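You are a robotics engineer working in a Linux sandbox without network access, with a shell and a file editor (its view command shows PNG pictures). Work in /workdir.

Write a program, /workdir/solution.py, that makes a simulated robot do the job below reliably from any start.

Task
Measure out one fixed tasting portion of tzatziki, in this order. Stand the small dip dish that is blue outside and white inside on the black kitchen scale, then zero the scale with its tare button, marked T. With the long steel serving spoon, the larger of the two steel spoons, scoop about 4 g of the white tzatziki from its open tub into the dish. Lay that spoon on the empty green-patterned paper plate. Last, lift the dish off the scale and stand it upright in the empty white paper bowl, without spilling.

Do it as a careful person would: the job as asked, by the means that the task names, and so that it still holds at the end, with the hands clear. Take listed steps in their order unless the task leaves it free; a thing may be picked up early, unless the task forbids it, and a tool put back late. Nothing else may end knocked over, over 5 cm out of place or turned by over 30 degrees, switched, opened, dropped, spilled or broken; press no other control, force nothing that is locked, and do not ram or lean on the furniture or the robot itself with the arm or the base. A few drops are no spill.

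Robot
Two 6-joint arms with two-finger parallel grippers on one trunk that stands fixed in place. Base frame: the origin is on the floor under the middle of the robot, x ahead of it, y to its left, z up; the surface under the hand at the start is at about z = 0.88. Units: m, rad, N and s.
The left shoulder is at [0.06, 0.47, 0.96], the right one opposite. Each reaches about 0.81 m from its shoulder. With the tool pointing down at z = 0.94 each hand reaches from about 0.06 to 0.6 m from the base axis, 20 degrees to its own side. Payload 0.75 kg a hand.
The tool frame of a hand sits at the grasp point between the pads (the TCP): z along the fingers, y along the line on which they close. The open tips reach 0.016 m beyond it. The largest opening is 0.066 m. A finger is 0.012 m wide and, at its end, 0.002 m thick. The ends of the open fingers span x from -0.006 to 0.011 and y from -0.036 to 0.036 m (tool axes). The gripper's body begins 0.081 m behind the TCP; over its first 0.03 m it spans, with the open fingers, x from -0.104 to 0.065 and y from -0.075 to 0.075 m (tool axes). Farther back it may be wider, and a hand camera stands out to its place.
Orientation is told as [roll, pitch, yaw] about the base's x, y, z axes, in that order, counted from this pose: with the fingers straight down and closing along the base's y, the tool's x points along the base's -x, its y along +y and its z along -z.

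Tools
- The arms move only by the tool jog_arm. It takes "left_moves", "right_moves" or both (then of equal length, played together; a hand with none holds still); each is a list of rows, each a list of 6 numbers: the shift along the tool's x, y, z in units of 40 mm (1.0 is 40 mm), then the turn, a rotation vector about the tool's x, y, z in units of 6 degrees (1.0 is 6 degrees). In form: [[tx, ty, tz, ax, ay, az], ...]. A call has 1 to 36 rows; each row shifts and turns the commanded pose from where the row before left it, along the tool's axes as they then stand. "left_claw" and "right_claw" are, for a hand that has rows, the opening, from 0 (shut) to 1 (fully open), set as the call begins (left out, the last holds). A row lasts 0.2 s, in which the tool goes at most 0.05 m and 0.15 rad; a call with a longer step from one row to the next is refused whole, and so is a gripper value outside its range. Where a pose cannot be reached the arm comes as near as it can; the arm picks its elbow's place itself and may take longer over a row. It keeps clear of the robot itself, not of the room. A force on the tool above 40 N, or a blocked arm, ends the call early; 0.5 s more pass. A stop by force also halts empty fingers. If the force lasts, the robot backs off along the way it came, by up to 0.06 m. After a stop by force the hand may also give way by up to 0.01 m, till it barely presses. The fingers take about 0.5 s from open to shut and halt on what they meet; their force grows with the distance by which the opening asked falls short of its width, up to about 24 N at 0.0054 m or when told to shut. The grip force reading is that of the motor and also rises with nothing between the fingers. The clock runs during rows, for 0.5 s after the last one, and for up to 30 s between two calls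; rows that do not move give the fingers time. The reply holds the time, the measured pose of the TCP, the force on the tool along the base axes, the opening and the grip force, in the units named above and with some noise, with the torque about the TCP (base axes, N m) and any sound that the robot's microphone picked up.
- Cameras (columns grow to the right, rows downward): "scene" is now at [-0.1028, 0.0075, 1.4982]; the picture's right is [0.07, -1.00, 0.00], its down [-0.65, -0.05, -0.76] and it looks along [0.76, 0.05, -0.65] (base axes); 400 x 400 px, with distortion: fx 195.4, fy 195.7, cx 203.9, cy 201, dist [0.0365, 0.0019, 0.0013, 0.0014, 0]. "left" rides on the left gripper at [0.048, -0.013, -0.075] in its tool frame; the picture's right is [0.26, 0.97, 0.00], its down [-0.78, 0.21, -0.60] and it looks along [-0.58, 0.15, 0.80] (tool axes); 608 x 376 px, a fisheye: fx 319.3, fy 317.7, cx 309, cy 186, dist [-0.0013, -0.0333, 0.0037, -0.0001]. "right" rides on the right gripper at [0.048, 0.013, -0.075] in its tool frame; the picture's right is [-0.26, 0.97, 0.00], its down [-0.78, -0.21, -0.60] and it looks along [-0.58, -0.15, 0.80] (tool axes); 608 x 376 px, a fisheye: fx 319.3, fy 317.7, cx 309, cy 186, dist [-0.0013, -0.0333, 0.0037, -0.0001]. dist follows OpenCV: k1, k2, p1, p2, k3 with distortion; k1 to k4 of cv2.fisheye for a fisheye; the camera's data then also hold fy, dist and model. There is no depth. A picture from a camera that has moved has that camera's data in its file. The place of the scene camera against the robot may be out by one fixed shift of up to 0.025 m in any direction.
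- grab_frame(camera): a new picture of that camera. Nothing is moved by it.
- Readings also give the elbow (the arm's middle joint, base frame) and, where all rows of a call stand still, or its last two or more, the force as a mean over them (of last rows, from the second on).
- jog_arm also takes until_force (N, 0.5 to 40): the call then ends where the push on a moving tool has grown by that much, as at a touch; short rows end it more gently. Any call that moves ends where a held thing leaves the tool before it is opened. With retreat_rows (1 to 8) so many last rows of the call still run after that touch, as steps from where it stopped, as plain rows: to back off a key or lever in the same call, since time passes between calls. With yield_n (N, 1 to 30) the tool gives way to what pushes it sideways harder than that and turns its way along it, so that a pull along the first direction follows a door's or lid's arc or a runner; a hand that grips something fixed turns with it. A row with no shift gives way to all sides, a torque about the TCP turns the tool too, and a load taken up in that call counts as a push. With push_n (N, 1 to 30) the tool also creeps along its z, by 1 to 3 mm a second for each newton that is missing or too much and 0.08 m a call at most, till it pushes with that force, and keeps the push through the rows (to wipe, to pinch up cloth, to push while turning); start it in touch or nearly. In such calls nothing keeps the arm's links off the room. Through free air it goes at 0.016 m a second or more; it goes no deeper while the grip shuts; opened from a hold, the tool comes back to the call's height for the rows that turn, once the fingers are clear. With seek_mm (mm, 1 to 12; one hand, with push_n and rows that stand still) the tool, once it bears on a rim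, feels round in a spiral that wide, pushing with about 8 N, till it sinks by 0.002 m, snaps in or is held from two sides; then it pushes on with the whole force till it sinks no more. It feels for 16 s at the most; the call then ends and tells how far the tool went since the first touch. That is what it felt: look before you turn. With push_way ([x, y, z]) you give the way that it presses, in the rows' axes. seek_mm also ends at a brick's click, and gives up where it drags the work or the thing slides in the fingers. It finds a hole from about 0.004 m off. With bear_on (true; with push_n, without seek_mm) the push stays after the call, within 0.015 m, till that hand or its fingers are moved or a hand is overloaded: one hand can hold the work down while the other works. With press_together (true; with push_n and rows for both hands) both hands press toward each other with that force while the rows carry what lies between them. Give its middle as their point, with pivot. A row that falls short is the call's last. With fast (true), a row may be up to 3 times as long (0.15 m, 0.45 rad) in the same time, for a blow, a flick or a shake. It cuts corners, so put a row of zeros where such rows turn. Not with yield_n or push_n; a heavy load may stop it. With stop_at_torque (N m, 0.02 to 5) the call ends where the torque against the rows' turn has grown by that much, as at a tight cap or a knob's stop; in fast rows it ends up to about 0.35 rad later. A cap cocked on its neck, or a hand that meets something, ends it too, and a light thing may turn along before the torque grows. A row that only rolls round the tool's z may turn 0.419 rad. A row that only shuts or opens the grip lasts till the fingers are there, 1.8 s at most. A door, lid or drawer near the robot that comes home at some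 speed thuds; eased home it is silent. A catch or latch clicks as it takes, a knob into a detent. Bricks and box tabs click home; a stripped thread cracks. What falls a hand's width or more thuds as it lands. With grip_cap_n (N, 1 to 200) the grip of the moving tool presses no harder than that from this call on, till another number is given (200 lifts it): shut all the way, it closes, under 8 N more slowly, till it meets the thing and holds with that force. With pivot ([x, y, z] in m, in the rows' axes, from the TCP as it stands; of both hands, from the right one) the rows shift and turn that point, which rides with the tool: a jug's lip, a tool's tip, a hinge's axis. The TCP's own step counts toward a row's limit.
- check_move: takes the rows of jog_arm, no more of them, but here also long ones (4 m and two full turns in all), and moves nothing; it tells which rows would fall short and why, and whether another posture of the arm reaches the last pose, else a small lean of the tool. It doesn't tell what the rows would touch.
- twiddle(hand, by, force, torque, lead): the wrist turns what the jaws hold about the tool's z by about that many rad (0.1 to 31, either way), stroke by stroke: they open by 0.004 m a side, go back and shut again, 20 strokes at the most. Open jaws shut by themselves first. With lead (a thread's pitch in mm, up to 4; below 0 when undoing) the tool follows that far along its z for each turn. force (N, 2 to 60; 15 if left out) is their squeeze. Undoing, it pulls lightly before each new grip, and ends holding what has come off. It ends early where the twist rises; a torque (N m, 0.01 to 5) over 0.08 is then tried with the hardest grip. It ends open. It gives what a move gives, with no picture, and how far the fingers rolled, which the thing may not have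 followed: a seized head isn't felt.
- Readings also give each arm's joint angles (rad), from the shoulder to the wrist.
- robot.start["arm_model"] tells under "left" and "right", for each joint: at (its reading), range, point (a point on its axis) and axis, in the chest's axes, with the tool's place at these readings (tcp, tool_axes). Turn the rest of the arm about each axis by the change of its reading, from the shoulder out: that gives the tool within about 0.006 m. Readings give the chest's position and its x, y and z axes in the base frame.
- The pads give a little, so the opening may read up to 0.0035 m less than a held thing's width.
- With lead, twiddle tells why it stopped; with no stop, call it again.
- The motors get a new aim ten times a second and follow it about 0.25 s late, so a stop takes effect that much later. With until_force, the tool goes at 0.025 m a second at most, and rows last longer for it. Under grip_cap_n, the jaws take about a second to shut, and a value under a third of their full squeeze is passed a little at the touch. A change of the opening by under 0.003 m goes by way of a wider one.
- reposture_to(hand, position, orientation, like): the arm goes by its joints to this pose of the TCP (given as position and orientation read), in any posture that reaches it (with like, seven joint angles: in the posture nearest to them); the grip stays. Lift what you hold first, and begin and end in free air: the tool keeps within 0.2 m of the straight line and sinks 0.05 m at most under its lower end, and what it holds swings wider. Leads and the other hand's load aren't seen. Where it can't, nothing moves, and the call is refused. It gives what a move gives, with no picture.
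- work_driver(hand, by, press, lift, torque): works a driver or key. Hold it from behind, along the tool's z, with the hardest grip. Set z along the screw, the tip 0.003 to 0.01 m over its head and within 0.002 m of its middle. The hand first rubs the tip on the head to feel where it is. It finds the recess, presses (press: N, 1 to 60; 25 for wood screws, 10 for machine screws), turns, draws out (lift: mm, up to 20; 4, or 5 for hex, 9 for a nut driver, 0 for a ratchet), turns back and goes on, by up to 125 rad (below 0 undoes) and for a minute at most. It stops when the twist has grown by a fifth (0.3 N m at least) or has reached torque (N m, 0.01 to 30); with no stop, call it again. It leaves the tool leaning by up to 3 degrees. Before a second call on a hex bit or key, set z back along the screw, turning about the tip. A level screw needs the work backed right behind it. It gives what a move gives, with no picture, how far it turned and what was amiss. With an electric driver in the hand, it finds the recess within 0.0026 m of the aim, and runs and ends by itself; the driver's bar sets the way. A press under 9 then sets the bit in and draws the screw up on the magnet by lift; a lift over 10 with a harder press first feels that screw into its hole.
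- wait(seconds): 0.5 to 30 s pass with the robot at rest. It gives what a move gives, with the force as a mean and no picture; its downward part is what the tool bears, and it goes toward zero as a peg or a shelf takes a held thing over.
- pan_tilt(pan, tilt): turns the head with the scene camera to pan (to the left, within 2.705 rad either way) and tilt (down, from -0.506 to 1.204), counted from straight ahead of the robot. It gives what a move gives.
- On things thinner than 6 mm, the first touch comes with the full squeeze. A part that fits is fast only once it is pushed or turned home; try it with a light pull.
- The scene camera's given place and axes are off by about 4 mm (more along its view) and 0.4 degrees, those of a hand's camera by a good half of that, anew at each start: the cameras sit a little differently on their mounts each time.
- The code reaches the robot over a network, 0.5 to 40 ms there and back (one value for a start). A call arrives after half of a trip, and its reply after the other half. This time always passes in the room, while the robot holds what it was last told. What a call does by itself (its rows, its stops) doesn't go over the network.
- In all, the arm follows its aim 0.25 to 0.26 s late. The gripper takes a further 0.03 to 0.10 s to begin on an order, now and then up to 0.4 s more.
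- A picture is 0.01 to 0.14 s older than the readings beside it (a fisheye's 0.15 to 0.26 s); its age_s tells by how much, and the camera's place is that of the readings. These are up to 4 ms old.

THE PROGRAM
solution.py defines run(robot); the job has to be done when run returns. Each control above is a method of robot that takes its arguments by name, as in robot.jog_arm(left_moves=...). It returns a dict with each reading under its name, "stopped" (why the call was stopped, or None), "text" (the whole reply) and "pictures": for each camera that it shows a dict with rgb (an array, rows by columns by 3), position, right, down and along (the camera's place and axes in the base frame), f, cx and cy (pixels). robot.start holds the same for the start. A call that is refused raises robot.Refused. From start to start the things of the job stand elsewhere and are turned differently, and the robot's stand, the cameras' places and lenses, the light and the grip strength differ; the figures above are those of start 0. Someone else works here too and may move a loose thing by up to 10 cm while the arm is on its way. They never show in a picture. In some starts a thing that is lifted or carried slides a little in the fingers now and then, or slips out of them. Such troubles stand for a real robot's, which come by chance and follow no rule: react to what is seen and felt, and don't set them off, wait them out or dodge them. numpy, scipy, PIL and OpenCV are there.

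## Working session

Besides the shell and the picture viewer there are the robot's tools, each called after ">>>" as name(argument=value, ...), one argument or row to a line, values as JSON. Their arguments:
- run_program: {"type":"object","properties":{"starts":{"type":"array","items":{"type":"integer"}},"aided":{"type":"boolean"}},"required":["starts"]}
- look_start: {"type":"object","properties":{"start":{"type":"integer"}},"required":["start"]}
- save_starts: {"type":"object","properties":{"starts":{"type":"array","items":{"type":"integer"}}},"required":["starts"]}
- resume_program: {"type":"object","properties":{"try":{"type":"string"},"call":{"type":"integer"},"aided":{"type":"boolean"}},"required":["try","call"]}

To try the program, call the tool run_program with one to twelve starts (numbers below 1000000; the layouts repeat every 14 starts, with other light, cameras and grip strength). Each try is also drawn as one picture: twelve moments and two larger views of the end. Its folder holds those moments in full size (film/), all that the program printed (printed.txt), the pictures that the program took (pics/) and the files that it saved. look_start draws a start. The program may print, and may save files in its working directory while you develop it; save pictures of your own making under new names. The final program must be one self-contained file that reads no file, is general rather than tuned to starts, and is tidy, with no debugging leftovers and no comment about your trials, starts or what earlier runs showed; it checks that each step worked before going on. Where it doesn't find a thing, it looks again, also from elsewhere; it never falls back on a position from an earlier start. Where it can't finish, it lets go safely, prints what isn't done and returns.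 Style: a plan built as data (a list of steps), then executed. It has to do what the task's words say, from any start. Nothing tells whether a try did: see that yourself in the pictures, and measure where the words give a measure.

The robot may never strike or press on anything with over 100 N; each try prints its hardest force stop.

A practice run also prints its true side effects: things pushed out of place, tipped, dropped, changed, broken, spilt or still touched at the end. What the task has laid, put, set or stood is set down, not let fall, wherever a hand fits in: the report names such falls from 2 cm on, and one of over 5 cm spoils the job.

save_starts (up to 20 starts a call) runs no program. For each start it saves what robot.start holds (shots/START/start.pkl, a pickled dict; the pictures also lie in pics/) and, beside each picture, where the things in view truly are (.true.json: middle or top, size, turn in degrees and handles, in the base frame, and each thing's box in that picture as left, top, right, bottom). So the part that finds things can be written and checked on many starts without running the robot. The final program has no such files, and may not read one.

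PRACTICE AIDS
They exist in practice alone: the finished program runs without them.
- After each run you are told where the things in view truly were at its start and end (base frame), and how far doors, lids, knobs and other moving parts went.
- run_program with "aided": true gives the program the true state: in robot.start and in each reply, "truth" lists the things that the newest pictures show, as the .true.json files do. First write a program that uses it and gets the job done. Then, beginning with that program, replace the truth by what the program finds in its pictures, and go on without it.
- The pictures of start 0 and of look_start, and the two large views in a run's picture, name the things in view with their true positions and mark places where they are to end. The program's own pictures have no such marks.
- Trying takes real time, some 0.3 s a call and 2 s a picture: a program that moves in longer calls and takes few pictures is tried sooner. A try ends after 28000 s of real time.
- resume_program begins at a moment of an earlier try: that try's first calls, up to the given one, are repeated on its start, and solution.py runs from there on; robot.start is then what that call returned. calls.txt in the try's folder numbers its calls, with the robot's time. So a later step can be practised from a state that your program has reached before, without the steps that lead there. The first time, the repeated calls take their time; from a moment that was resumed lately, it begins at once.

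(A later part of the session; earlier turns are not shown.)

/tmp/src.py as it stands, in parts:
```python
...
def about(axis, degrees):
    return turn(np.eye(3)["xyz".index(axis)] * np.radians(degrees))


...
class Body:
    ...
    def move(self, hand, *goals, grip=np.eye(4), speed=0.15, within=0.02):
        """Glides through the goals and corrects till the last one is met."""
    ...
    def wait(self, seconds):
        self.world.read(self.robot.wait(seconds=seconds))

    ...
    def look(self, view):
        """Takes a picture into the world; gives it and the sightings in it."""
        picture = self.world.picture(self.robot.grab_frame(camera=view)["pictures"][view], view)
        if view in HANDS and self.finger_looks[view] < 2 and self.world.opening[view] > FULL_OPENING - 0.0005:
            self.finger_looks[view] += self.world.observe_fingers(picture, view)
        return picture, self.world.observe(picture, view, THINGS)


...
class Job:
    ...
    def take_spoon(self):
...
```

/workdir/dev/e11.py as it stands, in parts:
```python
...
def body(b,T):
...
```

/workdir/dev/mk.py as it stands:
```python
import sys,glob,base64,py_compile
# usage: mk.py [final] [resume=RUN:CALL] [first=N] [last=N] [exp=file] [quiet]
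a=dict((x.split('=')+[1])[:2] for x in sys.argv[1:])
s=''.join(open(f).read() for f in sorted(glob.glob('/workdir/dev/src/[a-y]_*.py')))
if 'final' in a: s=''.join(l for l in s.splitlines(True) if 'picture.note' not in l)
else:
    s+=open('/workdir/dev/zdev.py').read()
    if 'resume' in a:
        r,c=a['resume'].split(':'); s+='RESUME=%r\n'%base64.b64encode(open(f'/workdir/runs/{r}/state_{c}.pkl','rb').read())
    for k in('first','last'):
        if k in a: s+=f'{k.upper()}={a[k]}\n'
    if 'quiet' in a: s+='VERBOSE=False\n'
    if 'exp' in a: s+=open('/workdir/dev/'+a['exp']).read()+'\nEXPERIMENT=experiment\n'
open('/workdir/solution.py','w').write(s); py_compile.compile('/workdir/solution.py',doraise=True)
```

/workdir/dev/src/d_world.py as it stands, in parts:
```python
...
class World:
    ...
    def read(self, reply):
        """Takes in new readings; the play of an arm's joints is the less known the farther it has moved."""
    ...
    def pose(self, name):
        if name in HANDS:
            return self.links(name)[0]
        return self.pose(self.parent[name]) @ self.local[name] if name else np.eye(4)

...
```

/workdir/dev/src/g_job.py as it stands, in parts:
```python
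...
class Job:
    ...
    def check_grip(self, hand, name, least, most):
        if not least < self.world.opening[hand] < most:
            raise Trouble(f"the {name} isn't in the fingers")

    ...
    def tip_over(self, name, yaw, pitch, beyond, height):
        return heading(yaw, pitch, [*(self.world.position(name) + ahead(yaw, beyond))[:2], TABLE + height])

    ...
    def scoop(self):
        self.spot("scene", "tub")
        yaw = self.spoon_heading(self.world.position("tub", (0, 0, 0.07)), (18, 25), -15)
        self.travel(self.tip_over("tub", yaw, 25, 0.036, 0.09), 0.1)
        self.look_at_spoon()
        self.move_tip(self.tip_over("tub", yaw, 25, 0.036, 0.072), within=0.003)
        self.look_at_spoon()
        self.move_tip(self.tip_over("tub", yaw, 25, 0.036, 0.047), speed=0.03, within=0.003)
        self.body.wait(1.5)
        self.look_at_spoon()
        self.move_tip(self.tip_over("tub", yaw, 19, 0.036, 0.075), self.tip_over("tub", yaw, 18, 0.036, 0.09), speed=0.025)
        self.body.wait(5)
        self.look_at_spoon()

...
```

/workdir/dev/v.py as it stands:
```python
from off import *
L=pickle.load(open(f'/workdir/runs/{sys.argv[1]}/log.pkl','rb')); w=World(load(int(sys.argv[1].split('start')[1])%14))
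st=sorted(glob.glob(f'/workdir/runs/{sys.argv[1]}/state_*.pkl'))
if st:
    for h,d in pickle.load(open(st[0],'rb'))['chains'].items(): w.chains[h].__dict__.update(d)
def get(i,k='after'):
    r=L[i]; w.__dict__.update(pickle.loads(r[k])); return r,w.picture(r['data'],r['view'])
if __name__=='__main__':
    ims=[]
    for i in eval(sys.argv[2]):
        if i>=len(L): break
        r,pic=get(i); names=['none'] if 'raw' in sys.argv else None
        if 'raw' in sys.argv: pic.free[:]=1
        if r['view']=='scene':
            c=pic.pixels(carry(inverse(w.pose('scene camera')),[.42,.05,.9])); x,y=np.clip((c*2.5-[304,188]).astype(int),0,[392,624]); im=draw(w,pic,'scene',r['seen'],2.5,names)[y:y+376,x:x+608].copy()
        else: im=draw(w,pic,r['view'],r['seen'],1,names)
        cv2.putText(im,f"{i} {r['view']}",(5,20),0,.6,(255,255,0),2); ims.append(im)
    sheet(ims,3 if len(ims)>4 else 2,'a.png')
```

>>> run_program(
  starts=[1],
  aided=true,
)

```text
start 1: the program ran to its end; ended at 73 s after 55 calls; force stops 0; side effects: serving spoon is still touched; picture: runs/020_start1/film.png
truly, at the start (base frame, m): dip dish middle [0.302, -0.028, 0.895], turned 179.0 degrees; kitchen scale pan top [0.498, -0.15, 0.898], turned -90.0 degrees; kitchen scale tare button middle [0.394, -0.205, 0.899], slid to -0.0 (shut 0.0, open 0.002); serving spoon middle [0.315, 0.133, 0.89], turned 0.0 degrees; tzatziki tub middle [0.496, 0.02, 0.914], turned 97.0 degrees; paper plate middle [0.371, 0.425, 0.891], turned -17.0 degrees; paper bowl middle [0.31, -0.29, 0.901], turned -90.0 degrees; kitchen scale middle [0.48, -0.15, 0.889], turned -90.0 degrees
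truly, at the end (base frame, m): dip dish middle [0.497, -0.15, 0.913], turned 179.0 degrees; kitchen scale pan top [0.498, -0.15, 0.898], turned -90.0 degrees; kitchen scale tare button middle [0.394, -0.205, 0.899], slid to -0.0 (shut 0.0, open 0.002); serving spoon middle [0.316, 0.133, 0.891], turned 0.0 degrees; tzatziki tub middle [0.496, 0.02, 0.914], turned 97.0 degrees; paper plate middle [0.371, 0.425, 0.891], turned -17.0 degrees; paper bowl middle [0.312, -0.32, 0.901], turned -89.0 degrees; kitchen scale middle [0.48, -0.15, 0.889], turned -90.0 degrees
truly, parts that move: kitchen scale tare button slides from 0 (shut) to 2 (open) mm: -0 at the start, -0 to 2 on the way, -0 at the end
e 1236, in run
    else: _run(Spy(robot))
          ~~~~^^^^^^^^^^^^
  File "solution.py", line 1150, in run
    action(job, *arguments)
    ~~~~~~^^^^^^^^^^^^^^^^^
  File "solution.py", line 1220, in g
    checkpoint(job,name); return f(job,*a,**k)
                                 ~^^^^^^^^^^^^
  File "solution.py", line 1030, in take_spoon
    self.check_grip("left", "spoon", 0.0007, 0.006)
    ~~~~~~~~~~~~~~~^^^^^^^^^^^^^^^^^^^^^^^^^^^^^^^^
  File "solution.py", line 884, in check_grip
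    raise Trouble(f"the {name} isn't in the fingers")
<run_path>.Trouble: the spoon isn't in the fingers
............................................................................................................................................................................................................................................................................................................................................................................................................................................................................................................................................................................................................................................................................................................................................................................................................................................................................................................................................................................................................................................................................................................................................................................................................................................................................................................................................................................................................................................................................................................................................................................................................................................................................................................................................................................................................................................................................................................................................................................
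```

```bash
cd /workdir/dev; cut -c1-260 ../runs/020_start1/printed.txt | grep -v '^\.\.\.' | head -90
```

```text
== find the things
## checkpoint survey call 0 t 0.0
    m c1 left n1 to[ 270.  420. 1120.] miss[ 1.2  2.5 -0.8][-0.8  0.1 -0.1] w66.1 F[11.8, -4.4, 7.9]
    m c2 right n1 to[ 270. -420. 1120.] miss[-0.8 -0.9  0.5][ 0.7 -0.   0.1] w66.1 F[10.1, 3.9, 5.7]
  L0 c3 t6 scene 
  SEARCH scene plate ('1.00', array([390.3, 427.3, 880. ]), '')
  SEARCH scene bowl ('1.00', array([ 331.5, -285.7,  880. ]), '')
  SEARCH scene tub ('1.00', array([518. ,  25.1, 880. ]), '')
  SEARCH scene dish ('1.00', array([323.4, -24. , 880. ]), '')
  SEARCH scene scale ('0.91', array([ 501.8, -145.1,  880. ]), '')
  SEARCH scene spoon ('0.77', array([334.9, 135.9, 880. ]), '')
  L1 c4 t6 left plate:1.00 spoon:0.92(tip[-1.9 -1.5  0.6] yaw0.6 pitch-0.0/0)
  L2 c5 t6 right bowl:0.96 scale:0.67
== stand the dish on the scale
## checkpoint move_dish call 5 t 6.5
  L3 c6 t6 scene plate:1.00 bowl:1.00 tub:1.00 dish:1.00([-0.6 -0.7 -0.1] tilt0/0) scale:0.91 spoon:0.77(tip[-0.6 -0.8  0.5] yaw0.3 pitch-0.0/0)
    m c9 right n2 to[ 258.2  -27.8 1017.7] miss[-2.2  1.1 -1.6][-0.3  0.3  0.3] w66.1 F[-1.3, -2.2, -7.4]
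  L4 c10 t16 right plate:1.00 tub:0.79 dish:1.00([-0.3 -0.2 -0. ] tilt0/0) spoon:0.66(tip[-0.1 -0.2  0.3] yaw0.4 pitch-0.1/0)
    m c11 right n1 to[252.2 -32.2 939.7] miss[ 2.1 -0.1  3.8][ 0.2 -0.1 -0.3] w66.1 F[2.2, 2.4, 5.9]
  L5 c12 t18 right plate:0.85 tub:0.95 dish:1.00([-0.2 -0.1  0.1] tilt0/0) [scale 0.3] spoon:0.79(tip[0.6 0.1 0.4] yaw0.4 pitch-0.2/0)
    m c14 right n1 to[252.9 -32.5 936. ] miss[0.8 0.6 1.4][ 0.4 -0.2  0.2] w30.0 F[0.8, 2.7, 6.0]
    m c15 right n1 to[261.1 -32.5 909.2] miss[-1.  -0.1 -2.1][-0.1 -0.1  0.2] w30.0 F[0.2, 2.9, 6.2]
    m c18 right n2 to[260.9 -30.9 928.7] miss[0.3 0.2 0.9][-0.1 -0.1  0.1] w9.1 F[-0.2, 2.8, -8.1]
  L6 c19 t26 right tub:0.98 dish:1.00([-3.3  0.6  1. ] tilt10/9)
    m c20 right n1 to[299.  -33.9 914. ] miss[ 0.1  0.4 -0.3][ 0.5 -0.  -0.4] w9.1 F[5.7, 19.6, -1.5]
    m c21 right n1 to[ 497.2 -154.6  914. ] miss[-2.  -0.1  2. ][0.6 0.6 0.1] w9.1 F[-12.2, -10.9, -0.8]
  L7 c22 t31 scene plate:1.00 bowl:1.00 tub:1.00 [dish 0.4]([-2.2 -1.4 -1.1] tilt1/1) scale:0.71 spoon:0.77(tip[0.4 0.  0.5] yaw0.4 pitch-0.2/0)
  L8 c23 t31 right dish:1.00([1.  0.3 0.6] tilt1/1) scale:0.70
    m c25 right n2 to[ 496.2 -154.   906.2] miss[-0.1  1.1 -0.5][-0.  -0.   0.1] w9.1 F[0.3, -1.7, 2.9]
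    m c26 right n1 to[ 496.2 -154.   896.2] miss[-0.  -0.2  1.6][-0.3 -0.1  0.1] w9.1 F[0.8, 1.4, 8.1]
    m c28 right n1 to[ 437.2 -151.7  952.9] miss[-0.8 -2.5 -5.2][-0.5  0.8  0. ] w23.2 F[1.0, -0.1, -8.5]
    m c30 right n1 to[ 437.2 -151.7 1022.9] miss[-3.2 -2.5 -0.6][ 0.1  0.1 -0. ] w66.1 F[1.7, -1.1, -7.6]
  L9 c31 t41 right plate:0.85 tub:0.97 dish:1.00([0.1 0.5 0.2] tilt0/0) scale:0.88 spoon:0.82(tip[1.3 0.5 0.6] yaw0.4 pitch-0.2/0)
== zero the scale
## checkpoint tare call 31 t 41.0
    m c32 right n1 to[ 318.3 -284.2 1088.1] miss[3.7 0.9 1.9][ 0.3 -0.3  0.2] w66.1 F[10.6, 9.5, 1.6]
  L10 c33 t43 right tub:0.97 dish:1.00([ 0.2  0.5 -0. ] tilt0/0) scale:0.84
  display 86 (86 0.91, 88 0.89)
    m c34 right n1 to[ 391.5 -208.7  951.1] miss[-1.9  1.   0.3][ 0.3 -0.   0. ] w66.1 F[-8.8, -10.1, -1.8]
  L11 c35 t45 right [bowl 0.3] dish:1.00([0.1 0.4 0.1] tilt0/0) scale:0.85
    m c37 right n1 to[ 391.5 -208.7  910.1] miss[ 0.4  0.9 -0.6][ 0.1  0.1 -0. ] w0.0 F[1.3, 2.1, 6.2]
    m c38 right n1 to[ 391.5 -208.7  896.1] miss[0.3 0.5 3.7][ 0.3 -0.2  0. ] w0.0 F[3.1, 2.3, 8.4]
    m c39 right n1 to[ 391.5 -208.7  961.1] miss[-1.5 -2.8 -5.2][-0.5  0.2 -0.3] w0.0 F[1.2, 1.3, -8.7]
    m c41 right n1 to[ 317.3 -283.5 1088.1] miss[ 1.1 -0.4  1.1][ 0.2 -0.1  0.4] w66.1 F[11.7, 9.3, 1.9]
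  L12 c42 t56 right [plate 0.3] tub:0.97 dish:1.00([0.1 0.4 0.1] tilt0/0) scale:0.86
  display 0 (0 0.95, 8 0.86)
== pick up the serving spoon
## checkpoint take_spoon call 42 t 56.3
  L13 c43 t56 scene plate:1.00 [bowl 1.0] tub:1.00 dish:1.00([0.1 0.4 0. ] tilt0/0) scale:0.90 spoon:0.77(tip[1.8 0.5 0.7] yaw0.3 pitch-0.2/0)
    m c45 left n1 to[ 263.6  129.2 1049.4] miss[-7.1 -6.6 -4.2][ 0.6 -0.7 -0.3] w66.1 F[-6.2, 14.0, -6.4]
  L14 c46 t61 left plate:1.00 tub:1.00 scale:0.71 spoon:0.92(tip[2.1 0.2 1. ] yaw0.1 pitch-0.3/0)
    m c47 left n1 to[ 175.2  128.9 1021.1] miss[-0.8 -0.6  1.3][-0.1 -0.1  0.2] w66.1 F[-1.7, -15.2, 1.1]
  L15 c48 t64 left [bowl 1.0] tub:0.99 dish:1.00([0.  0.3 0.1] tilt0/0) [scale 1.0] spoon:0.84(tip[2.3 0.3 1. ] yaw0.0 pitch-0.3/0)
    m c49 left n1 to[151.  129.9 946. ] miss[ 0.7 -1.4  1.4][-0.1 -0.   0.1] w66.1 F[-0.3, -3.2, 4.8]
  L16 c50 t66 left [bowl 0.9] tub:0.91 dish:1.00([ 0.2  0.4 -0.2] tilt0/0) scale:0.73 spoon:0.68(tip[2.2 0.7 0.8] yaw0.1 pitch-0.3/0)
    m c52 left n1 to[154.  130.2 898. ] miss[-0.6 -2.  -0.3][-0.  -0.1  0.1] w46.0 F[-2.3, -4.8, 5.0]
  L17 c53 t70 left [bowl 0.7] tub:0.88 [dish 1.0]([ 0.2  0.4 -0.2] tilt0/0) [scale 1.0] spoon:0.81(tip[2.5 0.8 0.4] yaw0.1 pitch-0.2/0)
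    m c54 left n1 to[196.3 130.4 881.2] miss[0.3 1.2 0.5][-0.1  0.4  0.1] w46.0 F[-3.3, -4.2, 5.8]
Traceback (most recent call last):
  File "solution.py", line 1236, in run
    else: _run(Spy(robot))
          ~~~~^^^^^^^^^^^^
  File "solution.py", line 1150, in run
    action(job, *arguments)
    ~~~~~~^^^^^^^^^^^^^^^^^
  File "solution.py", line 1220, in g
    checkpoint(job,name); return f(job,*a,**k)
                                 ~^^^^^^^^^^^^
  File "solution.py", line 1030, in take_spoon
    self.check_grip("left", "spoon", 0.0007, 0.006)
    ~~~~~~~~~~~~~~~^^^^^^^^^^^^^^^^^^^^^^^^^^^^^^^^
  File "solution.py", line 884, in check_grip
    raise Trouble(f"the {name} isn't in the fingers")
<run_path>.Trouble: the spoon isn't in the fingers
```

```bash
cd /workdir/dev; tail -5 ../runs/020_start1/calls.txt | cut -c1-400; ls ../runs/020_start1/film; python3 v.py 020_start1 "[7,9,10,11,13,14,15,16,17]"
```

```text
51 67.8 s jog_arm
52 69.5 s jog_arm
53 69.5 s grab_frame
54 71.6 s jog_arm
55 73.2 s jog_arm
00_0s.png
01_6s.png
02_10s.png
03_15s.png
04_26s.png
05_31s.png
06_36s.png
07_43s.png
08_54s.png
09_57s.png
10_69s.png
11_73s.png
```

View /workdir/runs/020_start1/film.png

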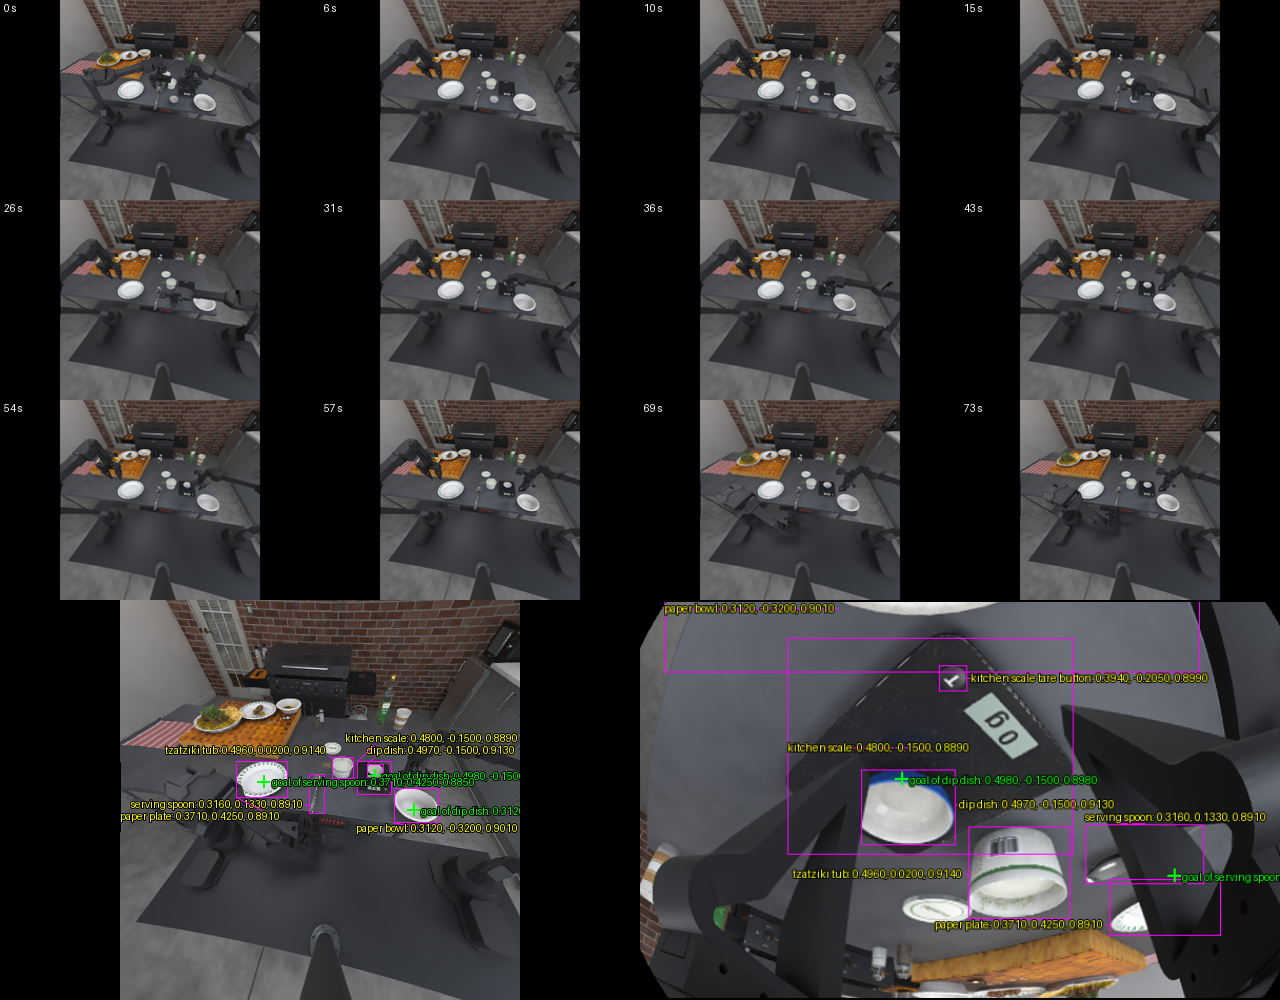

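```bash
cd /workdir/dev; cat > x1.py <<'E'

def experiment(job):
    try: job.take_spoon()
    except Trouble as t: print(t)
    r=job.body.robot.last; print(r['left_width'],r['left_finger_force'])
    for i in range(2):
        job.body.wait(1); r=job.body.robot.last; print(r['left_width'],r['left_finger_force'])
    job.body.look('left'); job.body.look('right')
    h=job.world.pose('left')
    job.body.move('left',pose(h[:3,:3]@about('x',14),h[:3,3]+[0,0,.05]),speed=.04)
    r=job.body.robot.last; print(r['left_width'],r['left_finger_force'])
    job.body.look('left'); job.body.look('right'); job.body.look('scene')
E
python3 mk.py resume=020_start1:42 exp=x1.py
```

```text
(no output)
```

>>> resume_program(
  try="020_start1",
  call=42,
  aided=true,
)

```text
start 1: the program ran to its end; ended at 79 s after 21 calls; force stops 0; side effects: serving spoon is still touched; picture: runs/021_start1/film.png
truly, at the start (base frame, m): dip dish middle [0.302, -0.028, 0.895], turned 179.0 degrees; kitchen scale pan top [0.498, -0.15, 0.898], turned -90.0 degrees; kitchen scale tare button middle [0.394, -0.205, 0.899], slid to -0.0 (shut 0.0, open 0.002); serving spoon middle [0.315, 0.133, 0.89], turned 0.0 degrees; tzatziki tub middle [0.496, 0.02, 0.914], turned 97.0 degrees; paper plate middle [0.371, 0.425, 0.891], turned -17.0 degrees; paper bowl middle [0.31, -0.29, 0.901], turned -90.0 degrees; kitchen scale middle [0.48, -0.15, 0.889], turned -90.0 degrees
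truly, at the end (base frame, m): dip dish middle [0.497, -0.15, 0.913], turned 179.0 degrees; kitchen scale pan top [0.498, -0.15, 0.898], turned -90.0 degrees; kitchen scale tare button middle [0.394, -0.205, 0.899], slid to -0.0 (shut 0.0, open 0.002); serving spoon middle [0.314, 0.132, 0.915], turned 0.0 degrees; tzatziki tub middle [0.496, 0.02, 0.914], turned 97.0 degrees; paper plate middle [0.371, 0.425, 0.891], turned -17.0 degrees; paper bowl middle [0.312, -0.32, 0.901], turned -89.0 degrees; kitchen scale middle [0.48, -0.15, 0.889], turned -90.0 degrees
truly, parts that move: kitchen scale tare button slides from 0 (shut) to 2 (open) mm: -0 at the start, -0 to 2 on the way, -0 at the end
ub:0.74 [scale 0.3] spoon:0.86(tip[1.6 0.6 0.3] yaw0.1 pitch-0.2/0)
  L6 c59 t76 right plate:0.69 tub:0.97 dish:1.00([ 0.2  0.4 -0.2] tilt0/0) scale:0.86
    m c60 left n1 to[199.5 129.9 933.9] miss[-0.4 -0.4  1.6][-0.6 -0.3 -0.3] w10.3 F[1.2, 1.8, -3.7]
0.0103 33.0
  L7 c61 t78 left [bowl 0.3] tub:0.95 scale:0.71 [spoon 1.0](tip[5.8 1.6 8.7] yaw0.1 pitch-0.1/14)
  L8 c62 t78 right plate:0.71 tub:0.96 dish:1.00([ 0.2  0.4 -0.1] tilt0/0) scale:0.83
  L9 c63 t78 scene plate:1.00 [bowl 1.0] tub:1.00 dish:1.00([ 0.2  0.4 -0.1] tilt0/0) scale:0.91 [spoon 0.8](tip[5.8 1.5 7.6] yaw0.1 pitch-0.1/14)
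............................................................................................................................................................................................................................................................................................................................................................................................................................................................................................................................................................................................................................................................................................................................................................................................................................................................................................................................................................................................................................................................................................................................................................................................................................................................................................................................................................................................................................................................................................................................................................................................................................................................................................................................................................................................................................................................................................................................................................................
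```

```bash
cd /workdir/dev; cut -c1-260 ../runs/021_start1/printed.txt | grep -v '^\.\.\.' | tail -16; python3 v.py 021_start1 "[3,4,5,6,7,8]"
```

```text
    m c49 left n1 to[150.8 129.9 946. ] miss[ 1.5 -0.2  0.3][0.1 0.3 0. ] w66.1 F[0.5, -2.9, 4.6]
  L3 c50 t66 left [bowl 0.9] tub:0.94 dish:0.96([ 0.2  0.4 -0.2] tilt0/0) scale:0.71 spoon:0.80(tip[2.1 0.6 0.8] yaw0.1 pitch-0.3/0)
    m c52 left n1 to[153.9 130.2 898. ] miss[-0.8 -2.  -0.1][-0.1  0.1 -0.2] w46.0 F[-2.8, -3.1, 5.8]
  L4 c53 t69 left [bowl 0.7] tub:0.80 [dish 1.0]([ 0.2  0.4 -0.2] tilt0/0) [scale 1.0] spoon:0.82(tip[2.4 0.7 0.5] yaw0.1 pitch-0.2/0)
    m c54 left n1 to[196.2 130.3 881.2] miss[0.6 1.1 0.3][ 0.  -0.   0.5] w46.0 F[-2.6, -3.9, 5.8]
the spoon isn't in the fingers
0.0103 33.1
0.0103 33.3
0.0103 32.9
  L5 c58 t76 left [bowl 0.4] tub:0.74 [scale 0.3] spoon:0.86(tip[1.6 0.6 0.3] yaw0.1 pitch-0.2/0)
  L6 c59 t76 right plate:0.69 tub:0.97 dish:1.00([ 0.2  0.4 -0.2] tilt0/0) scale:0.86
    m c60 left n1 to[199.5 129.9 933.9] miss[-0.4 -0.4  1.6][-0.6 -0.3 -0.3] w10.3 F[1.2, 1.8, -3.7]
0.0103 33.0
  L7 c61 t78 left [bowl 0.3] tub:0.95 scale:0.71 [spoon 1.0](tip[5.8 1.6 8.7] yaw0.1 pitch-0.1/14)
  L8 c62 t78 right plate:0.71 tub:0.96 dish:1.00([ 0.2  0.4 -0.1] tilt0/0) scale:0.83
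  L9 c63 t78 scene plate:1.00 [bowl 1.0] tub:1.00 dish:1.00([ 0.2  0.4 -0.1] tilt0/0) scale:0.91 [spoon 0.8](tip[5.8 1.5 7.6] yaw0.1 pitch-0.1/14)
```

View /workdir/view/a.png

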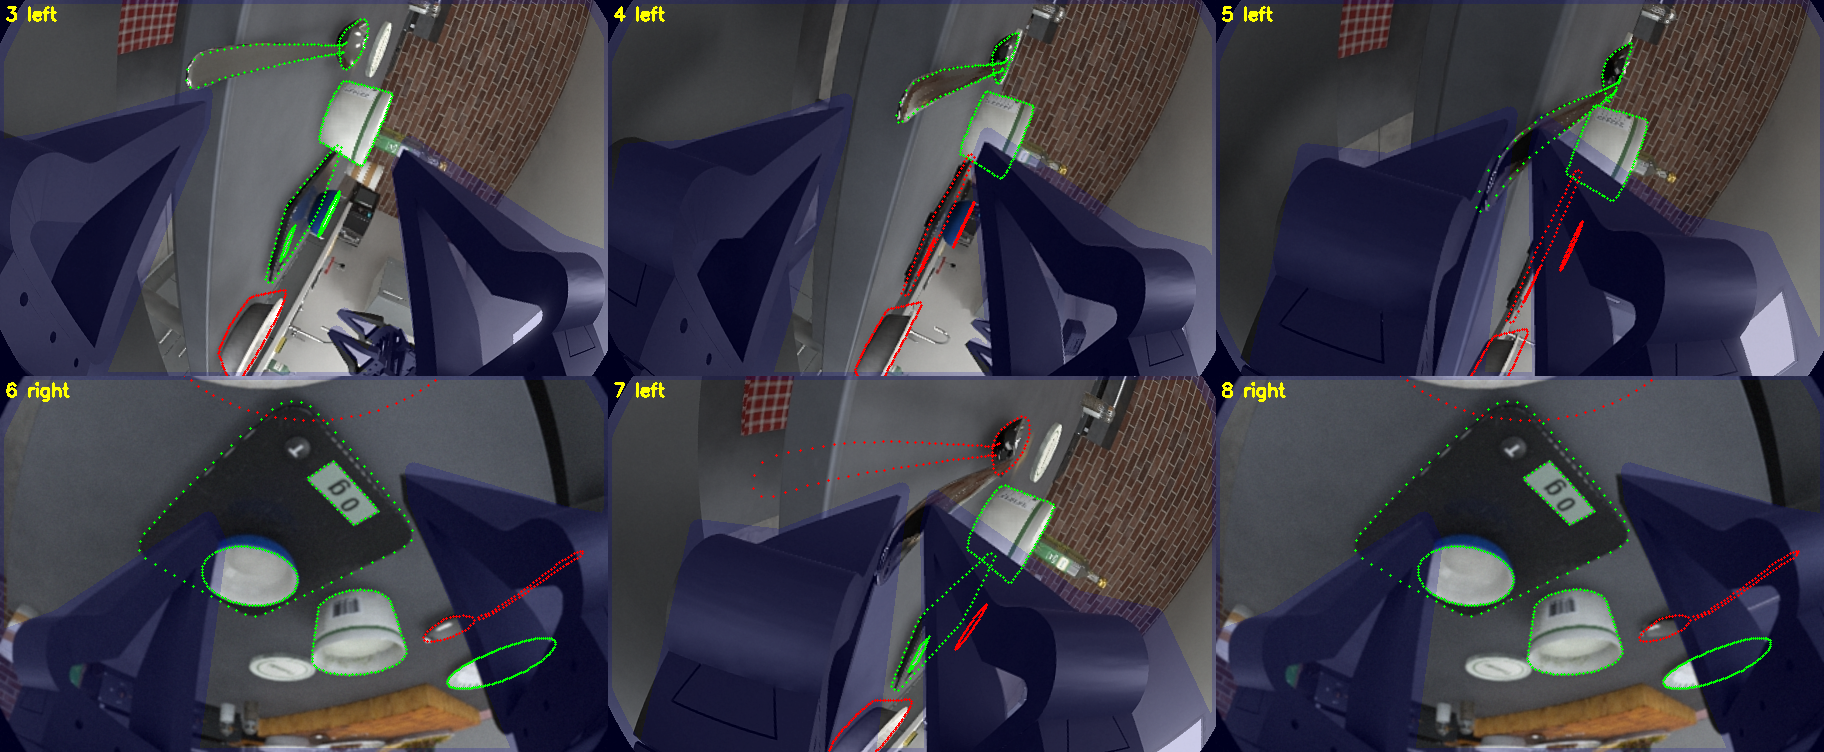

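```bash
cd /workdir/dev; grep -n "claw" e8.py e9.py e10.py e11.py e12.py lib1.py lib0.py | cut -c1-220; sed -n 1,40p e10.py | cut -c1-220
```

```text
e9.py:22:        b.to('left',g+[0,0,.05],G,claw=.45,n=1)
e11.py:11:    b.to('left',g+[-.02,0,.14],flat(0,40),claw=.7); b.cal('left')
e11.py:12:    b.to('left',g+[-.04,0,.07],G,claw=.7); b.cal('left')
lib1.py:23:        s.go(h,pm,Rm,**kw); kw.pop('claw',None)
lib1.py:30:        s.go(h,claw=c,still=5,**kw)
lib1.py:45:        R=ypr(yaw+14,lean); s.to('right',V(eye)-R@[.048,.013,-.075],R,claw=1)
lib0.py:30:    def go(s,h,p=None,R=None,claw=None,step=0.03,turn=0.12,still=1,**kw):
lib0.py:36:            if claw is not None: a[h+'_claw']=claw
def run(robot):
    b=Sp(robot); T=b.T; keep('start',robot.start)
    try: body(b,T)
    finally: dump()
def flat(yaw,dip,side):
    # z forward and down by dip; side=+1: camera (tool x) to the left
    z=V([1.,0,0]); x=V([0,side,0.]); return Rz(yaw)@Ry(dip)@np.stack([x,np.cross(z,x),z],1)
def body(b,T):
    b.go('right',[0.3,-0.35,1.1],ypr()); b.tell()
    sp=V(T['serving spoon']['centre']); sp[2]=.882
    for side in (1,-1):
        for yaw in (0,-30):
          for a in (5,15,25):
            R=flat(yaw,a,side); p=sp+[-.118,0,0]; c,C=b.cmd['left']
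            rows=rows_between(c,C,p+[0,0,.1],R,n=6)+rows_between(p+[0,0,.1],R,p,R,n=5)
            r=b.robot.check_move(left_moves=rows); print(side,yaw,a,r['text'][:260].replace('\n',' '))
    b.go('right',[0.17,-0.2,1.05],ypr(60,20)); b.snap('right')
    b.go('right',[0.2,-0.15,1.0],ypr(90,30)); b.snap('right')
```

```bash
cd /workdir/dev; cat e11.py | cut -c1-240; sed -n 18,34p lib1.py; sed -n 28,45p lib0.py; grep -v '^\.\.\.' ../runs/014_start0/printed.txt | cut -c1-200 | head -40
```

```text
def run(robot):
    b=Sp(robot); T=b.T; keep('start',robot.start)
    try: body(b,T)
    finally: dump()
def body(b,T):
    b.go('right',[0.3,-0.35,1.1],ypr()); b.tell()
    sp=V(T['serving spoon']['centre']); sp[2]=.882
    b.go('left',sp+[-.05,0,.15],ypr(0,10)); b.cal('left')
    b.look([sp[0]+.0,sp[1]-.27,1.08],[sp[0]-.03,sp[1],.96])
    g=sp+[-.119,0,0]; G=flat(0,22)
    b.to('left',g+[-.02,0,.14],flat(0,40),claw=.7); b.cal('left')
    b.to('left',g+[-.04,0,.07],G,claw=.7); b.cal('left')
    b.to('left',g-G[:,2]*.045,G,n=3); b.cal('left'); b.snap('right')
    b.to('left',g,G,n=3,step=.015); b.snap('left'); b.snap('right')
    b.grip('left',0); b.tell('serving spoon',cam='right')
    b.to('left',g+[0,0,.05],flat(0,8),step=.01); b.tell('serving spoon',cam='right')
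    b.to('left',g+[0,0,.14],flat(0,8),step=.015,n=1); b.tell('serving spoon',cam='right'); b.cal('left'); b.hold(); print('IN HAND',b.inp*1000,b.inR.T,b.r['left_width'])
    c,C=b.cmd['left']
    for k in range(2):
        b.go('left',c+[0,0,.04],C,step=.045,still=0); b.go('left',c,C,step=.045,still=0)
    for k in range(2):
        b.go('left',c+[0,.04,0],C,step=.045,still=0); b.go('left',c,C,step=.045,still=0)
    b.r=b.robot.wait(seconds=5); b.tell('serving spoon',cam='right'); b.hold(); print('IN HAND',b.inp*1000,b.inR.T,b.r['left_width'])
    b.to('left',g+[0,0,.2],flat(0,30)); b.tell('serving spoon',cam='right'); b.cal('left'); b.hold(); print('IN HAND',b.inp*1000,b.inR.T,b.r['left_width'])
    b.to('left',g+[0,0,.14],flat(0,8)@Rz(50)); b.r=b.robot.wait(seconds=3); b.tell('serving spoon',cam='right'); b.hold(); print('IN HAND',b.inp*1000,b.inR.T,b.r['left_width'])
    b.to('left',g+[0,0,.14],flat(0,8)); b.tell('serving spoon',cam='right'); b.cal('left'); b.hold(); print('IN HAND',b.inp*1000,b.inR.T,b.r['left_width'])
        R,t=b[-2:]; R_,t_=camRp(p); tp,_=pose(s.r,h)
        s.E[h]=R@R_.T; s.d[h]=t+s.E[h]@(tp-t_)-tp
        print('cal',h,b[0],np.degrees(b[1][:3]),s.d[h]*1000)
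    def to(s,h,p,R,n=0,tol=.0015,**kw):
        pm=np.array(p)-s.d[h]; Rm=s.E[h].T@R
        s.go(h,pm,Rm,**kw); kw.pop('claw',None)
        for i in range(n):
            q,Q=pose(s.r,h); rv=Rot.from_matrix(Rm@Q.T).as_rotvec()
            if np.linalg.norm(pm-q)<tol and np.linalg.norm(rv)<.008: break
            c,C=s.cmd[h]; s.go(h,c+.8*(pm-q),Rot.from_rotvec(.8*rv).as_matrix()@C,**kw)
        q,Q=pose(s.r,h); print('  settled',(q-pm)*1000,np.degrees(Rot.from_matrix(Q@Rm.T).as_rotvec()))
    def grip(s,h,c,**kw):
        s.go(h,claw=c,still=5,**kw)
    def tell(s,*names,cam='scene'):
        s.note(s.snap(cam))
        for n in names: print('   TRUTH',{k:v for k,v in s.T[n].items() if k not in('size','box')})
V=np.array
        s.cmd={h:pose(s.r,h) for h in('left','right')}
        for h in s.cmd: s.cmd[h]=(s.cmd[h][0],s.cmd[h][1])
    def go(s,h,p=None,R=None,claw=None,step=0.03,turn=0.12,still=1,**kw):
        p0,Ra=s.cmd[h]
        p=p0 if p is None else np.array(p,float); R=Ra if R is None else R
        rows=rows_between(p0,Ra,p,R,step,turn)+[[0]*6]*still
        while rows:
            a={h+'_moves':rows[:36]}; rows=rows[36:]
            if claw is not None: a[h+'_claw']=claw
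            s.r=s.robot.jog_arm(**a,**kw)
            if s.r['stopped']:
                print('STOP',s.r['stopped']); s.cmd[h]=pose(s.r,h); return s.r
        s.cmd[h]=(p,R)
        q,Q=pose(s.r,h)
        print(h,'t',s.r['time'],'to',np.round(p,3),'err mm',np.round((q-p)*1000,1),'deg',np.round(np.degrees(Rot.from_matrix(Q@R.T).as_rotvec()),1),'F',s.r[h+'_wrist_force'],'w',s.r[h+'_width'],s.r[h+'_finger_force'])
        return s.r
    def snap(s,c,tag=''):
        g=s.robot.grab_frame(camera=c)
   TRUTH {'name': 'serving spoon', 'centre': [0.461, -0.069, 1.022], 'yaw': -44.0, 'tilt': 30, 'foot_top_z': [0.946, 1.098], 'handles': [[0.437, -0.046, 1.04]]}
left t 132.4 to [ 0.425 -0.045  1.012] err mm [ 2.6  2.  -7.3] deg [1.4 1.  0.4] F [13.0, -20.9, 0.2] w 0.012 24.1
  settled [ 2.61   2.016 -7.317] [1.449 0.95  0.415]
left t 136.5 to [ 0.425 -0.001  1.037] err mm [-0.4  0.2 -5.1] deg [1.3 0.9 0. ] F [10.9, -19.7, 1.2] w 0.012 24.2
  settled [-0.39   0.166 -5.117] [1.282 0.868 0.041]
left t 137.9 to [0.426 0.043 1.037] err mm [-3.   0.   0.3] deg [ 1.   0.8 -0. ] F [10.7, -16.7, 0.7] w 0.012 23.8
  settled [-2.99   0.016  0.283] [ 0.992  0.82  -0.007]
left t 139.3 to [0.426 0.087 1.037] err mm [ 0.4  1.2 -0.1] deg [ 0.9  0.9 -0.1] F [11.6, -14.5, 1.4] w 0.012 23.7
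  settled [ 0.41   1.166 -0.117] [ 0.937  0.868 -0.096]
left t 140.6 to [0.427 0.13  1.037] err mm [-1.8  2.8  1.8] deg [ 0.6  0.9 -0.2] F [11.6, -11.3, 0.8] w 0.012 24.6
  settled [-1.79   2.816  1.783] [ 0.631  0.91  -0.176]
left t 145.1 to [0.48  0.079 1.121] err mm [-12.9  17.   -7.5] deg [-6.6 -6.8 -0.2] F [-15.4, 14.1, -11.6] w 0.012 23.8
left t 145.8 to [0.49  0.065 1.127] err mm [-22.8  30.3 -11.8] deg [-12.2 -12.4  -0.2] F [-14.3, 14.1, -11.6] w 0.0121 23.9
  settled [-12.492  16.689  -5.732] [-6.877 -7.018 -0.103]
   TRUTH {'name': 'serving spoon', 'centre': [0.482, 0.087, 1.078], 'yaw': -46.0, 'tilt': 50, 'foot_top_z': [0.967, 1.189], 'handles': [[0.465, 0.104, 1.107]]}
left t 159.7 to [0.42  0.137 1.042] err mm [  7.6  -2.3 -27.4] deg [-5.  -5.3 -0.6] F [12.1, -10.4, -2.4] w 0.0121 24.5
  settled [  7.603  -2.33  -27.417] [-5.023 -5.333 -0.555]
   TRUTH {'name': 'serving spoon', 'centre': [0.458, 0.109, 0.998], 'yaw': -45.0, 'tilt': 9, 'foot_top_z': [0.966, 1.03], 'handles': [[0.431, 0.136, 1.003]]}
left t 162.4 to [0.31  0.321 1.022] err mm [ 10.7  -7.4 -52.1] deg [-6.9 -6.1 -0.6] F [9.0, -9.9, -0.4] w 0.0121 24.1
left t 163.6 to [0.301 0.327 1.064] err mm [  3.7   1.1 -59.4] deg [-6.1 -6.3 -0. ] F [4.1, 1.6, -11.8] w 0.0121 23.5
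  settled [ -4.839   7.058 -17.729] [-0.591 -1.37   0.514]
   TRUTH {'name': 'serving spoon', 'centre': [0.347, 0.311, 0.993], 'yaw': -21.0, 'tilt': 11, 'foot_top_z': [0.956, 1.029], 'handles': [[0.312, 0.324, 0.999]]}
left t 166.2 to [0.308 0.322 0.942] err mm [ 26.  -20.5 -26.7] deg [ -9.2 -10.2  -0.5] F [-3.7, 1.3, 32.5] w 0.0106 24.2
left t 167.5 to [0.287 0.338 0.964] err mm [ 15.9  -8.8 -57.6] deg [-5.8 -6.2 -0. ] F [-0.9, -0.9, -7.6] w 0.0 20.0
left t 168.7 to [0.291 0.332 0.993] err mm [  9.7  -6.4 -59.9] deg [-6.1 -6.  -0.1] F [2.9, 0.9, -5.3] w 0.0 20.0
  settled [-7.208  3.864 -9.541] [ 0.001  0.596 -0.06 ]
   TRUTH {'name': 'serving spoon', 'centre': [0.34, 0.306, 0.934], 'yaw': -29.0, 'tilt': 93, 'foot_top_z': [0.884, 0.984], 'handles': [[0.307, 0.324, 0.94]]}
left t 171.0 to [0.291 0.332 0.965] err mm [ 17.8 -14.6 -46.7] deg [-7.3 -7.2 -0.3] F [0.7, -1.0, 7.4] w 0.0 20.3
   TRUTH {'name': 'serving spoon', 'centre': [0.349, 0.302, 0.92], 'yaw': -28.0, 'tilt': 94, 'foot_top_z': [0.878, 0.962], 'handles': [[0.315, 0.319, 0.924]]}
left t 173.8 to [0.291 0.332 0.965] err mm [ 17.8 -15.4 -46.2] deg [-7.7 -7.3 -0.5] F [0.5, -2.3, 2.2] w 0.03 0.0
   TRUTH {'name': 'serving spoon', 'centre': [0.345, 0.303, 0.903], 'yaw': -26.0, 'tilt': 15, 'foot_top_z': [0.871, 0.935], 'handles': [[0.312, 0.319, 0.907]]}
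left t 176.0 to [0.271 0.332 1.085] err mm [  3.1   4.8 -61.5] deg [-6.  -6.4  0.2] F [5.3, -1.4, -9.8] w 0.03 0.0
   TRUTH {'name': 'serving spoon', 'centre': [0.345, 0.303, 0.903], 'yaw': -26.0, 'tilt': 13, 'foot_top_z': [0.873, 0.934], 'handles': [[0.311, 0.319, 0.907]]}
```

```bash
cd /workdir/runs; for r in 015_start0 017_start0 013_start0 016_start1; do echo == $r; grep -v '^\.\.\.' $r/printed.txt | grep -E "^left|TRUTH|IN HAND" | cut -c1-170 | head -18; done
```

```text
== 015_start0
left_position: [0.2715, 0.1018, 1.0605]
left_orientation: [0.011, 0.009, -0.002]
left_wrist_force: [-2.7, 4.5, -3.2]
left_torque: [-0.13, -0
left_position: [0.2716, 0.1018, 1.0605]
left_orientation: [0.011, 0.009, -0.002]
left_wrist_force: [-1.8, 3.4, -1.4]
left_torque: [-0.08, -0
left t 5.2 to [0.315 0.133 1.03 ] err mm [-1.  -2.  -8.7] deg [ 0.7  0.8 -0.1] F [9.9, -17.3, 5.2] w 0.066 0.1
left t 11.6 to [0.316 0.124 0.949] err mm [ 0.1 -2.4  8.1] deg [-1.3 -0.1  0.4] F [2.1, -3.0, 5.4] w 0.03 0.1
left t 12.5 to [0.316 0.126 0.943] err mm [ 0.2 -1.6  8.7] deg [-1.1 -0.3  0.2] F [-0.8, -3.6, 6.1] w 0.03 0.1
left t 13.8 to [0.316 0.124 0.911] err mm [ 0.4 -1.6  7. ] deg [-0.9 -0.4  0.1] F [0.9, -4.1, 6.4] w 0.03 0.1
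left t 14.8 to [0.315 0.126 0.906] err mm [ 0.2 -2.3  7.1] deg [-1.1 -0.5  0.3] F [1.0, -3.8, 4.7] w 0.03 0.0
left t 15.7 to [0.316 0.126 0.904] err mm [-0.5 -3.1  6.8] deg [-1.4 -0.5  0.2] F [-0.4, -4.4, 5.8] w 0.03 0.0
left t 20.5 to [0.316 0.123 0.897] err mm [-0.7  0.5 -0.1] deg [0.3 0.1 0.1] F [1.0, -1.7, -0.2] w 0.0122 24.0
left t 22.0 to [0.316 0.123 0.927] err mm [ -2.3   6.1 -13.7] deg [2.3 1.2 0.4] F [-0.5, 1.8, -9.9] w 0.0122 24.5
   TRUTH {'name': 'serving spoon', 'centre': [0.362, 0.14, 0.905], 'yaw': 1.0, 'tilt': 1, 'foot_top_z': [0.892, 0.918], 'handles': [[0.325, 0.14, 0.905]]}
left t 24.2 to [0.316 0.123 1.027] err mm [  0.    1.5 -13.1] deg [2.2 1.1 0.5] F [-0.7, 2.3, -9.3] w 0.0122 24.0
== 017_start0
left t 3.5 to [0.315 0.133 1.032] err mm [-1.5 -3.7 -6.4] deg [ 0.8  0.9 -0. ] F [9.6, -16.9, 5.6] w 0.066 0.1
left t 11.6 to [0.223 0.125 1.023] err mm [ 1.1 -1.2 -3.9] deg [ 0.6 -0.   0.8] F [0.5, -16.0, 0.7] w 0.046 0.1
left t 13.3 to [0.196 0.126 0.952] err mm [ 0.5 -2.8  6.4] deg [-1.   0.1  0.1] F [1.2, -3.7, 4.8] w 0.046 0.1
left t 14.7 to [0.191 0.123 0.894] err mm [ 2.5 -1.6  7.2] deg [-0.8 -0.2  0.5] F [-1.0, -3.9, 5.4] w 0.046 0.1
left t 15.7 to [0.189 0.125 0.888] err mm [ 2.2 -1.4  6.2] deg [-0.9 -0.3  0.3] F [0.9, -1.4, 4.1] w 0.046 0.0
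left t 17.6 to [0.233 0.123 0.877] err mm [ 0.  -0.4  4.2] deg [-0.6 -0.4  0.3] F [-1.7, 2.6, 5.4] w 0.046 0.0
left t 18.6 to [0.233 0.124 0.874] err mm [-0.1 -1.5  4.7] deg [-0.6 -0.6  0.2] F [-2.0, 4.8, 4.2] w 0.046 0.1
left t 19.5 to [0.233 0.125 0.873] err mm [ 0.5 -2.6  5.2] deg [-0.8 -0.8 -0. ] F [-0.8, -1.3, 4.2] w 0.046 0.1
left t 20.4 to [0.233 0.126 0.872] err mm [ 1.2 -3.6  4.1] deg [-0.7 -0.5 -0.3] F [-1.3, -5.5, 1.5] w 0.046 0.0
left t 22.6 to [0.233 0.126 0.872] err mm [ 3.2 -2.9  8.1] deg [-0.8 -1.2 -0. ] F [1.0, 2.3, 5.6] w 0.0095 23.7
   TRUTH {'name': 'serving spoon', 'centre': [0.365, 0.134, 0.89], 'yaw': 0.0, 'tilt': 1, 'foot_top_z': [0.878, 0.902], 'handles': [[0.328, 0.133, 0.89]]}
left t 24.6 to [0.233 0.123 0.927] err mm [ 0.7  2.4 -1.4] deg [0.3 0.1 0.5] F [2.1, 6.8, -0.1] w 0.002 24.3
   TRUTH {'name': 'serving spoon', 'centre': [0.363, 0.135, 0.914], 'yaw': -1.0, 'tilt': 12, 'foot_top_z': [0.876, 0.952], 'handles': [[0.327, 0.135, 0.921]]}
left t 26.6 to [0.233 0.123 1.017] err mm [ 0.   2.8 -7.3] deg [ 1.6 -0.3  0.1] F [2.4, 1.8, -9.4] w 0.002 24.2
left t 27.5 to [0.233 0.121 1.023] err mm [-0.3  3.1 -8.2] deg [ 1.9 -0.5  0.3] F [2.4, 2.0, -9.8] w 0.002 23.9
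   TRUTH {'name': 'serving spoon', 'centre': [0.362, 0.134, 1.0], 'yaw': 0.0, 'tilt': 12, 'foot_top_z': [0.961, 1.04], 'handles': [[0.325, 0.134, 1.008]]}
IN HAND [ -0.432  -3.685 117.882] [[-0.006 -0.073  0.997]
left t 28.6 to [0.233 0.121 1.063] err mm [ -0.5   1.  -12.1] deg [ 1.5 -0.5  0.3] F [1.8, 1.5, -9.6] w 0.002 23.9
== 013_start0
== 016_start1
```

```bash
cd /workdir/dev; python3 - <<'E'
import re
p='src/g_job.py'; s=open(p).read()
s=s.replace('''        self.check_grip("left", "spoon", 0.0007, 0.006)
        handle = carry''','''        self.check_grip("left", "spoon", 0.0007, 0.016)
        handle = carry''')
s=s.replace('self.tip_over("tub", yaw, 25, 0.036, 0.047)','self.tip_over("tub", yaw, 25, 0.036, 0.042)')
open(p,'w').write(s)
E
python3 mk.py resume=020_start1:42 first=3
```

```text
(no output)
```

>>> resume_program(
  try="020_start1",
  call=42,
  aided=true,
)

```text
start 1: the program ran to its end; ended at 215 s after 132 calls; force stops 0; side effects: oil dish is still touched; picture: runs/022_start1/film.png
truly, at the start (base frame, m): dip dish middle [0.302, -0.028, 0.895], turned 179.0 degrees; kitchen scale pan top [0.498, -0.15, 0.898], turned -90.0 degrees; kitchen scale tare button middle [0.394, -0.205, 0.899], slid to -0.0 (shut 0.0, open 0.002); serving spoon middle [0.315, 0.133, 0.89], turned 0.0 degrees; tzatziki tub middle [0.496, 0.02, 0.914], turned 97.0 degrees; paper plate middle [0.371, 0.425, 0.891], turned -17.0 degrees; paper bowl middle [0.31, -0.29, 0.901], turned -90.0 degrees; kitchen scale middle [0.48, -0.15, 0.889], turned -90.0 degrees
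truly, at the end (base frame, m): dip dish middle [0.31, -0.292, 0.952], turned 180.0 degrees; kitchen scale pan top [0.498, -0.15, 0.898], turned -90.0 degrees; serving spoon middle [0.335, 0.403, 0.902], turned 42.0 degrees; tzatziki tub middle [0.501, 0.016, 0.914], turned 96.0 degrees; paper plate middle [0.383, 0.435, 0.891], turned -12.0 degrees; paper bowl middle [0.312, -0.32, 0.901], turned -89.0 degrees; kitchen scale middle [0.48, -0.15, 0.889], turned -90.0 degrees
truly, parts that move: kitchen scale tare button slides from 0 (shut) to 2 (open) mm: -0 at the start, -0 to -0 on the way, -0 at the end
h9.3/6)
  SEARCH scene bowl None
  L56 c174 t215 right [bowl 0.4] dish:1.00([-0.5  1.9  0.8] tilt0/0)
Traceback (most recent call last):
  File "solution.py", line 1234, in run
    _run(job.body.robot)
    ~~~~^^^^^^^^^^^^^^^^
  File "solution.py", line 1150, in run
    action(job, *arguments)
    ~~~~~~^^^^^^^^^^^^^^^^^
  File "solution.py", line 1220, in g
    checkpoint(job,name); return f(job,*a,**k)
                                 ~^^^^^^^^^^^^
  File "solution.py", line 943, in move_dish
    raise Trouble(f"the {support} isn't to be seen")
<run_path>.Trouble: the bowl isn't to be seen
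............................................................................................................................................................................................................................................................................................................................................................................................................................................................................................................................................................................................................................................................................................................................................................................................................................................................................................................................................................................................................................................................................................................................................................................................................................................................................................................................................................................................................................................................................................................................................................................................................................................................................................................................................................................................................................................................................................................................................................................
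```

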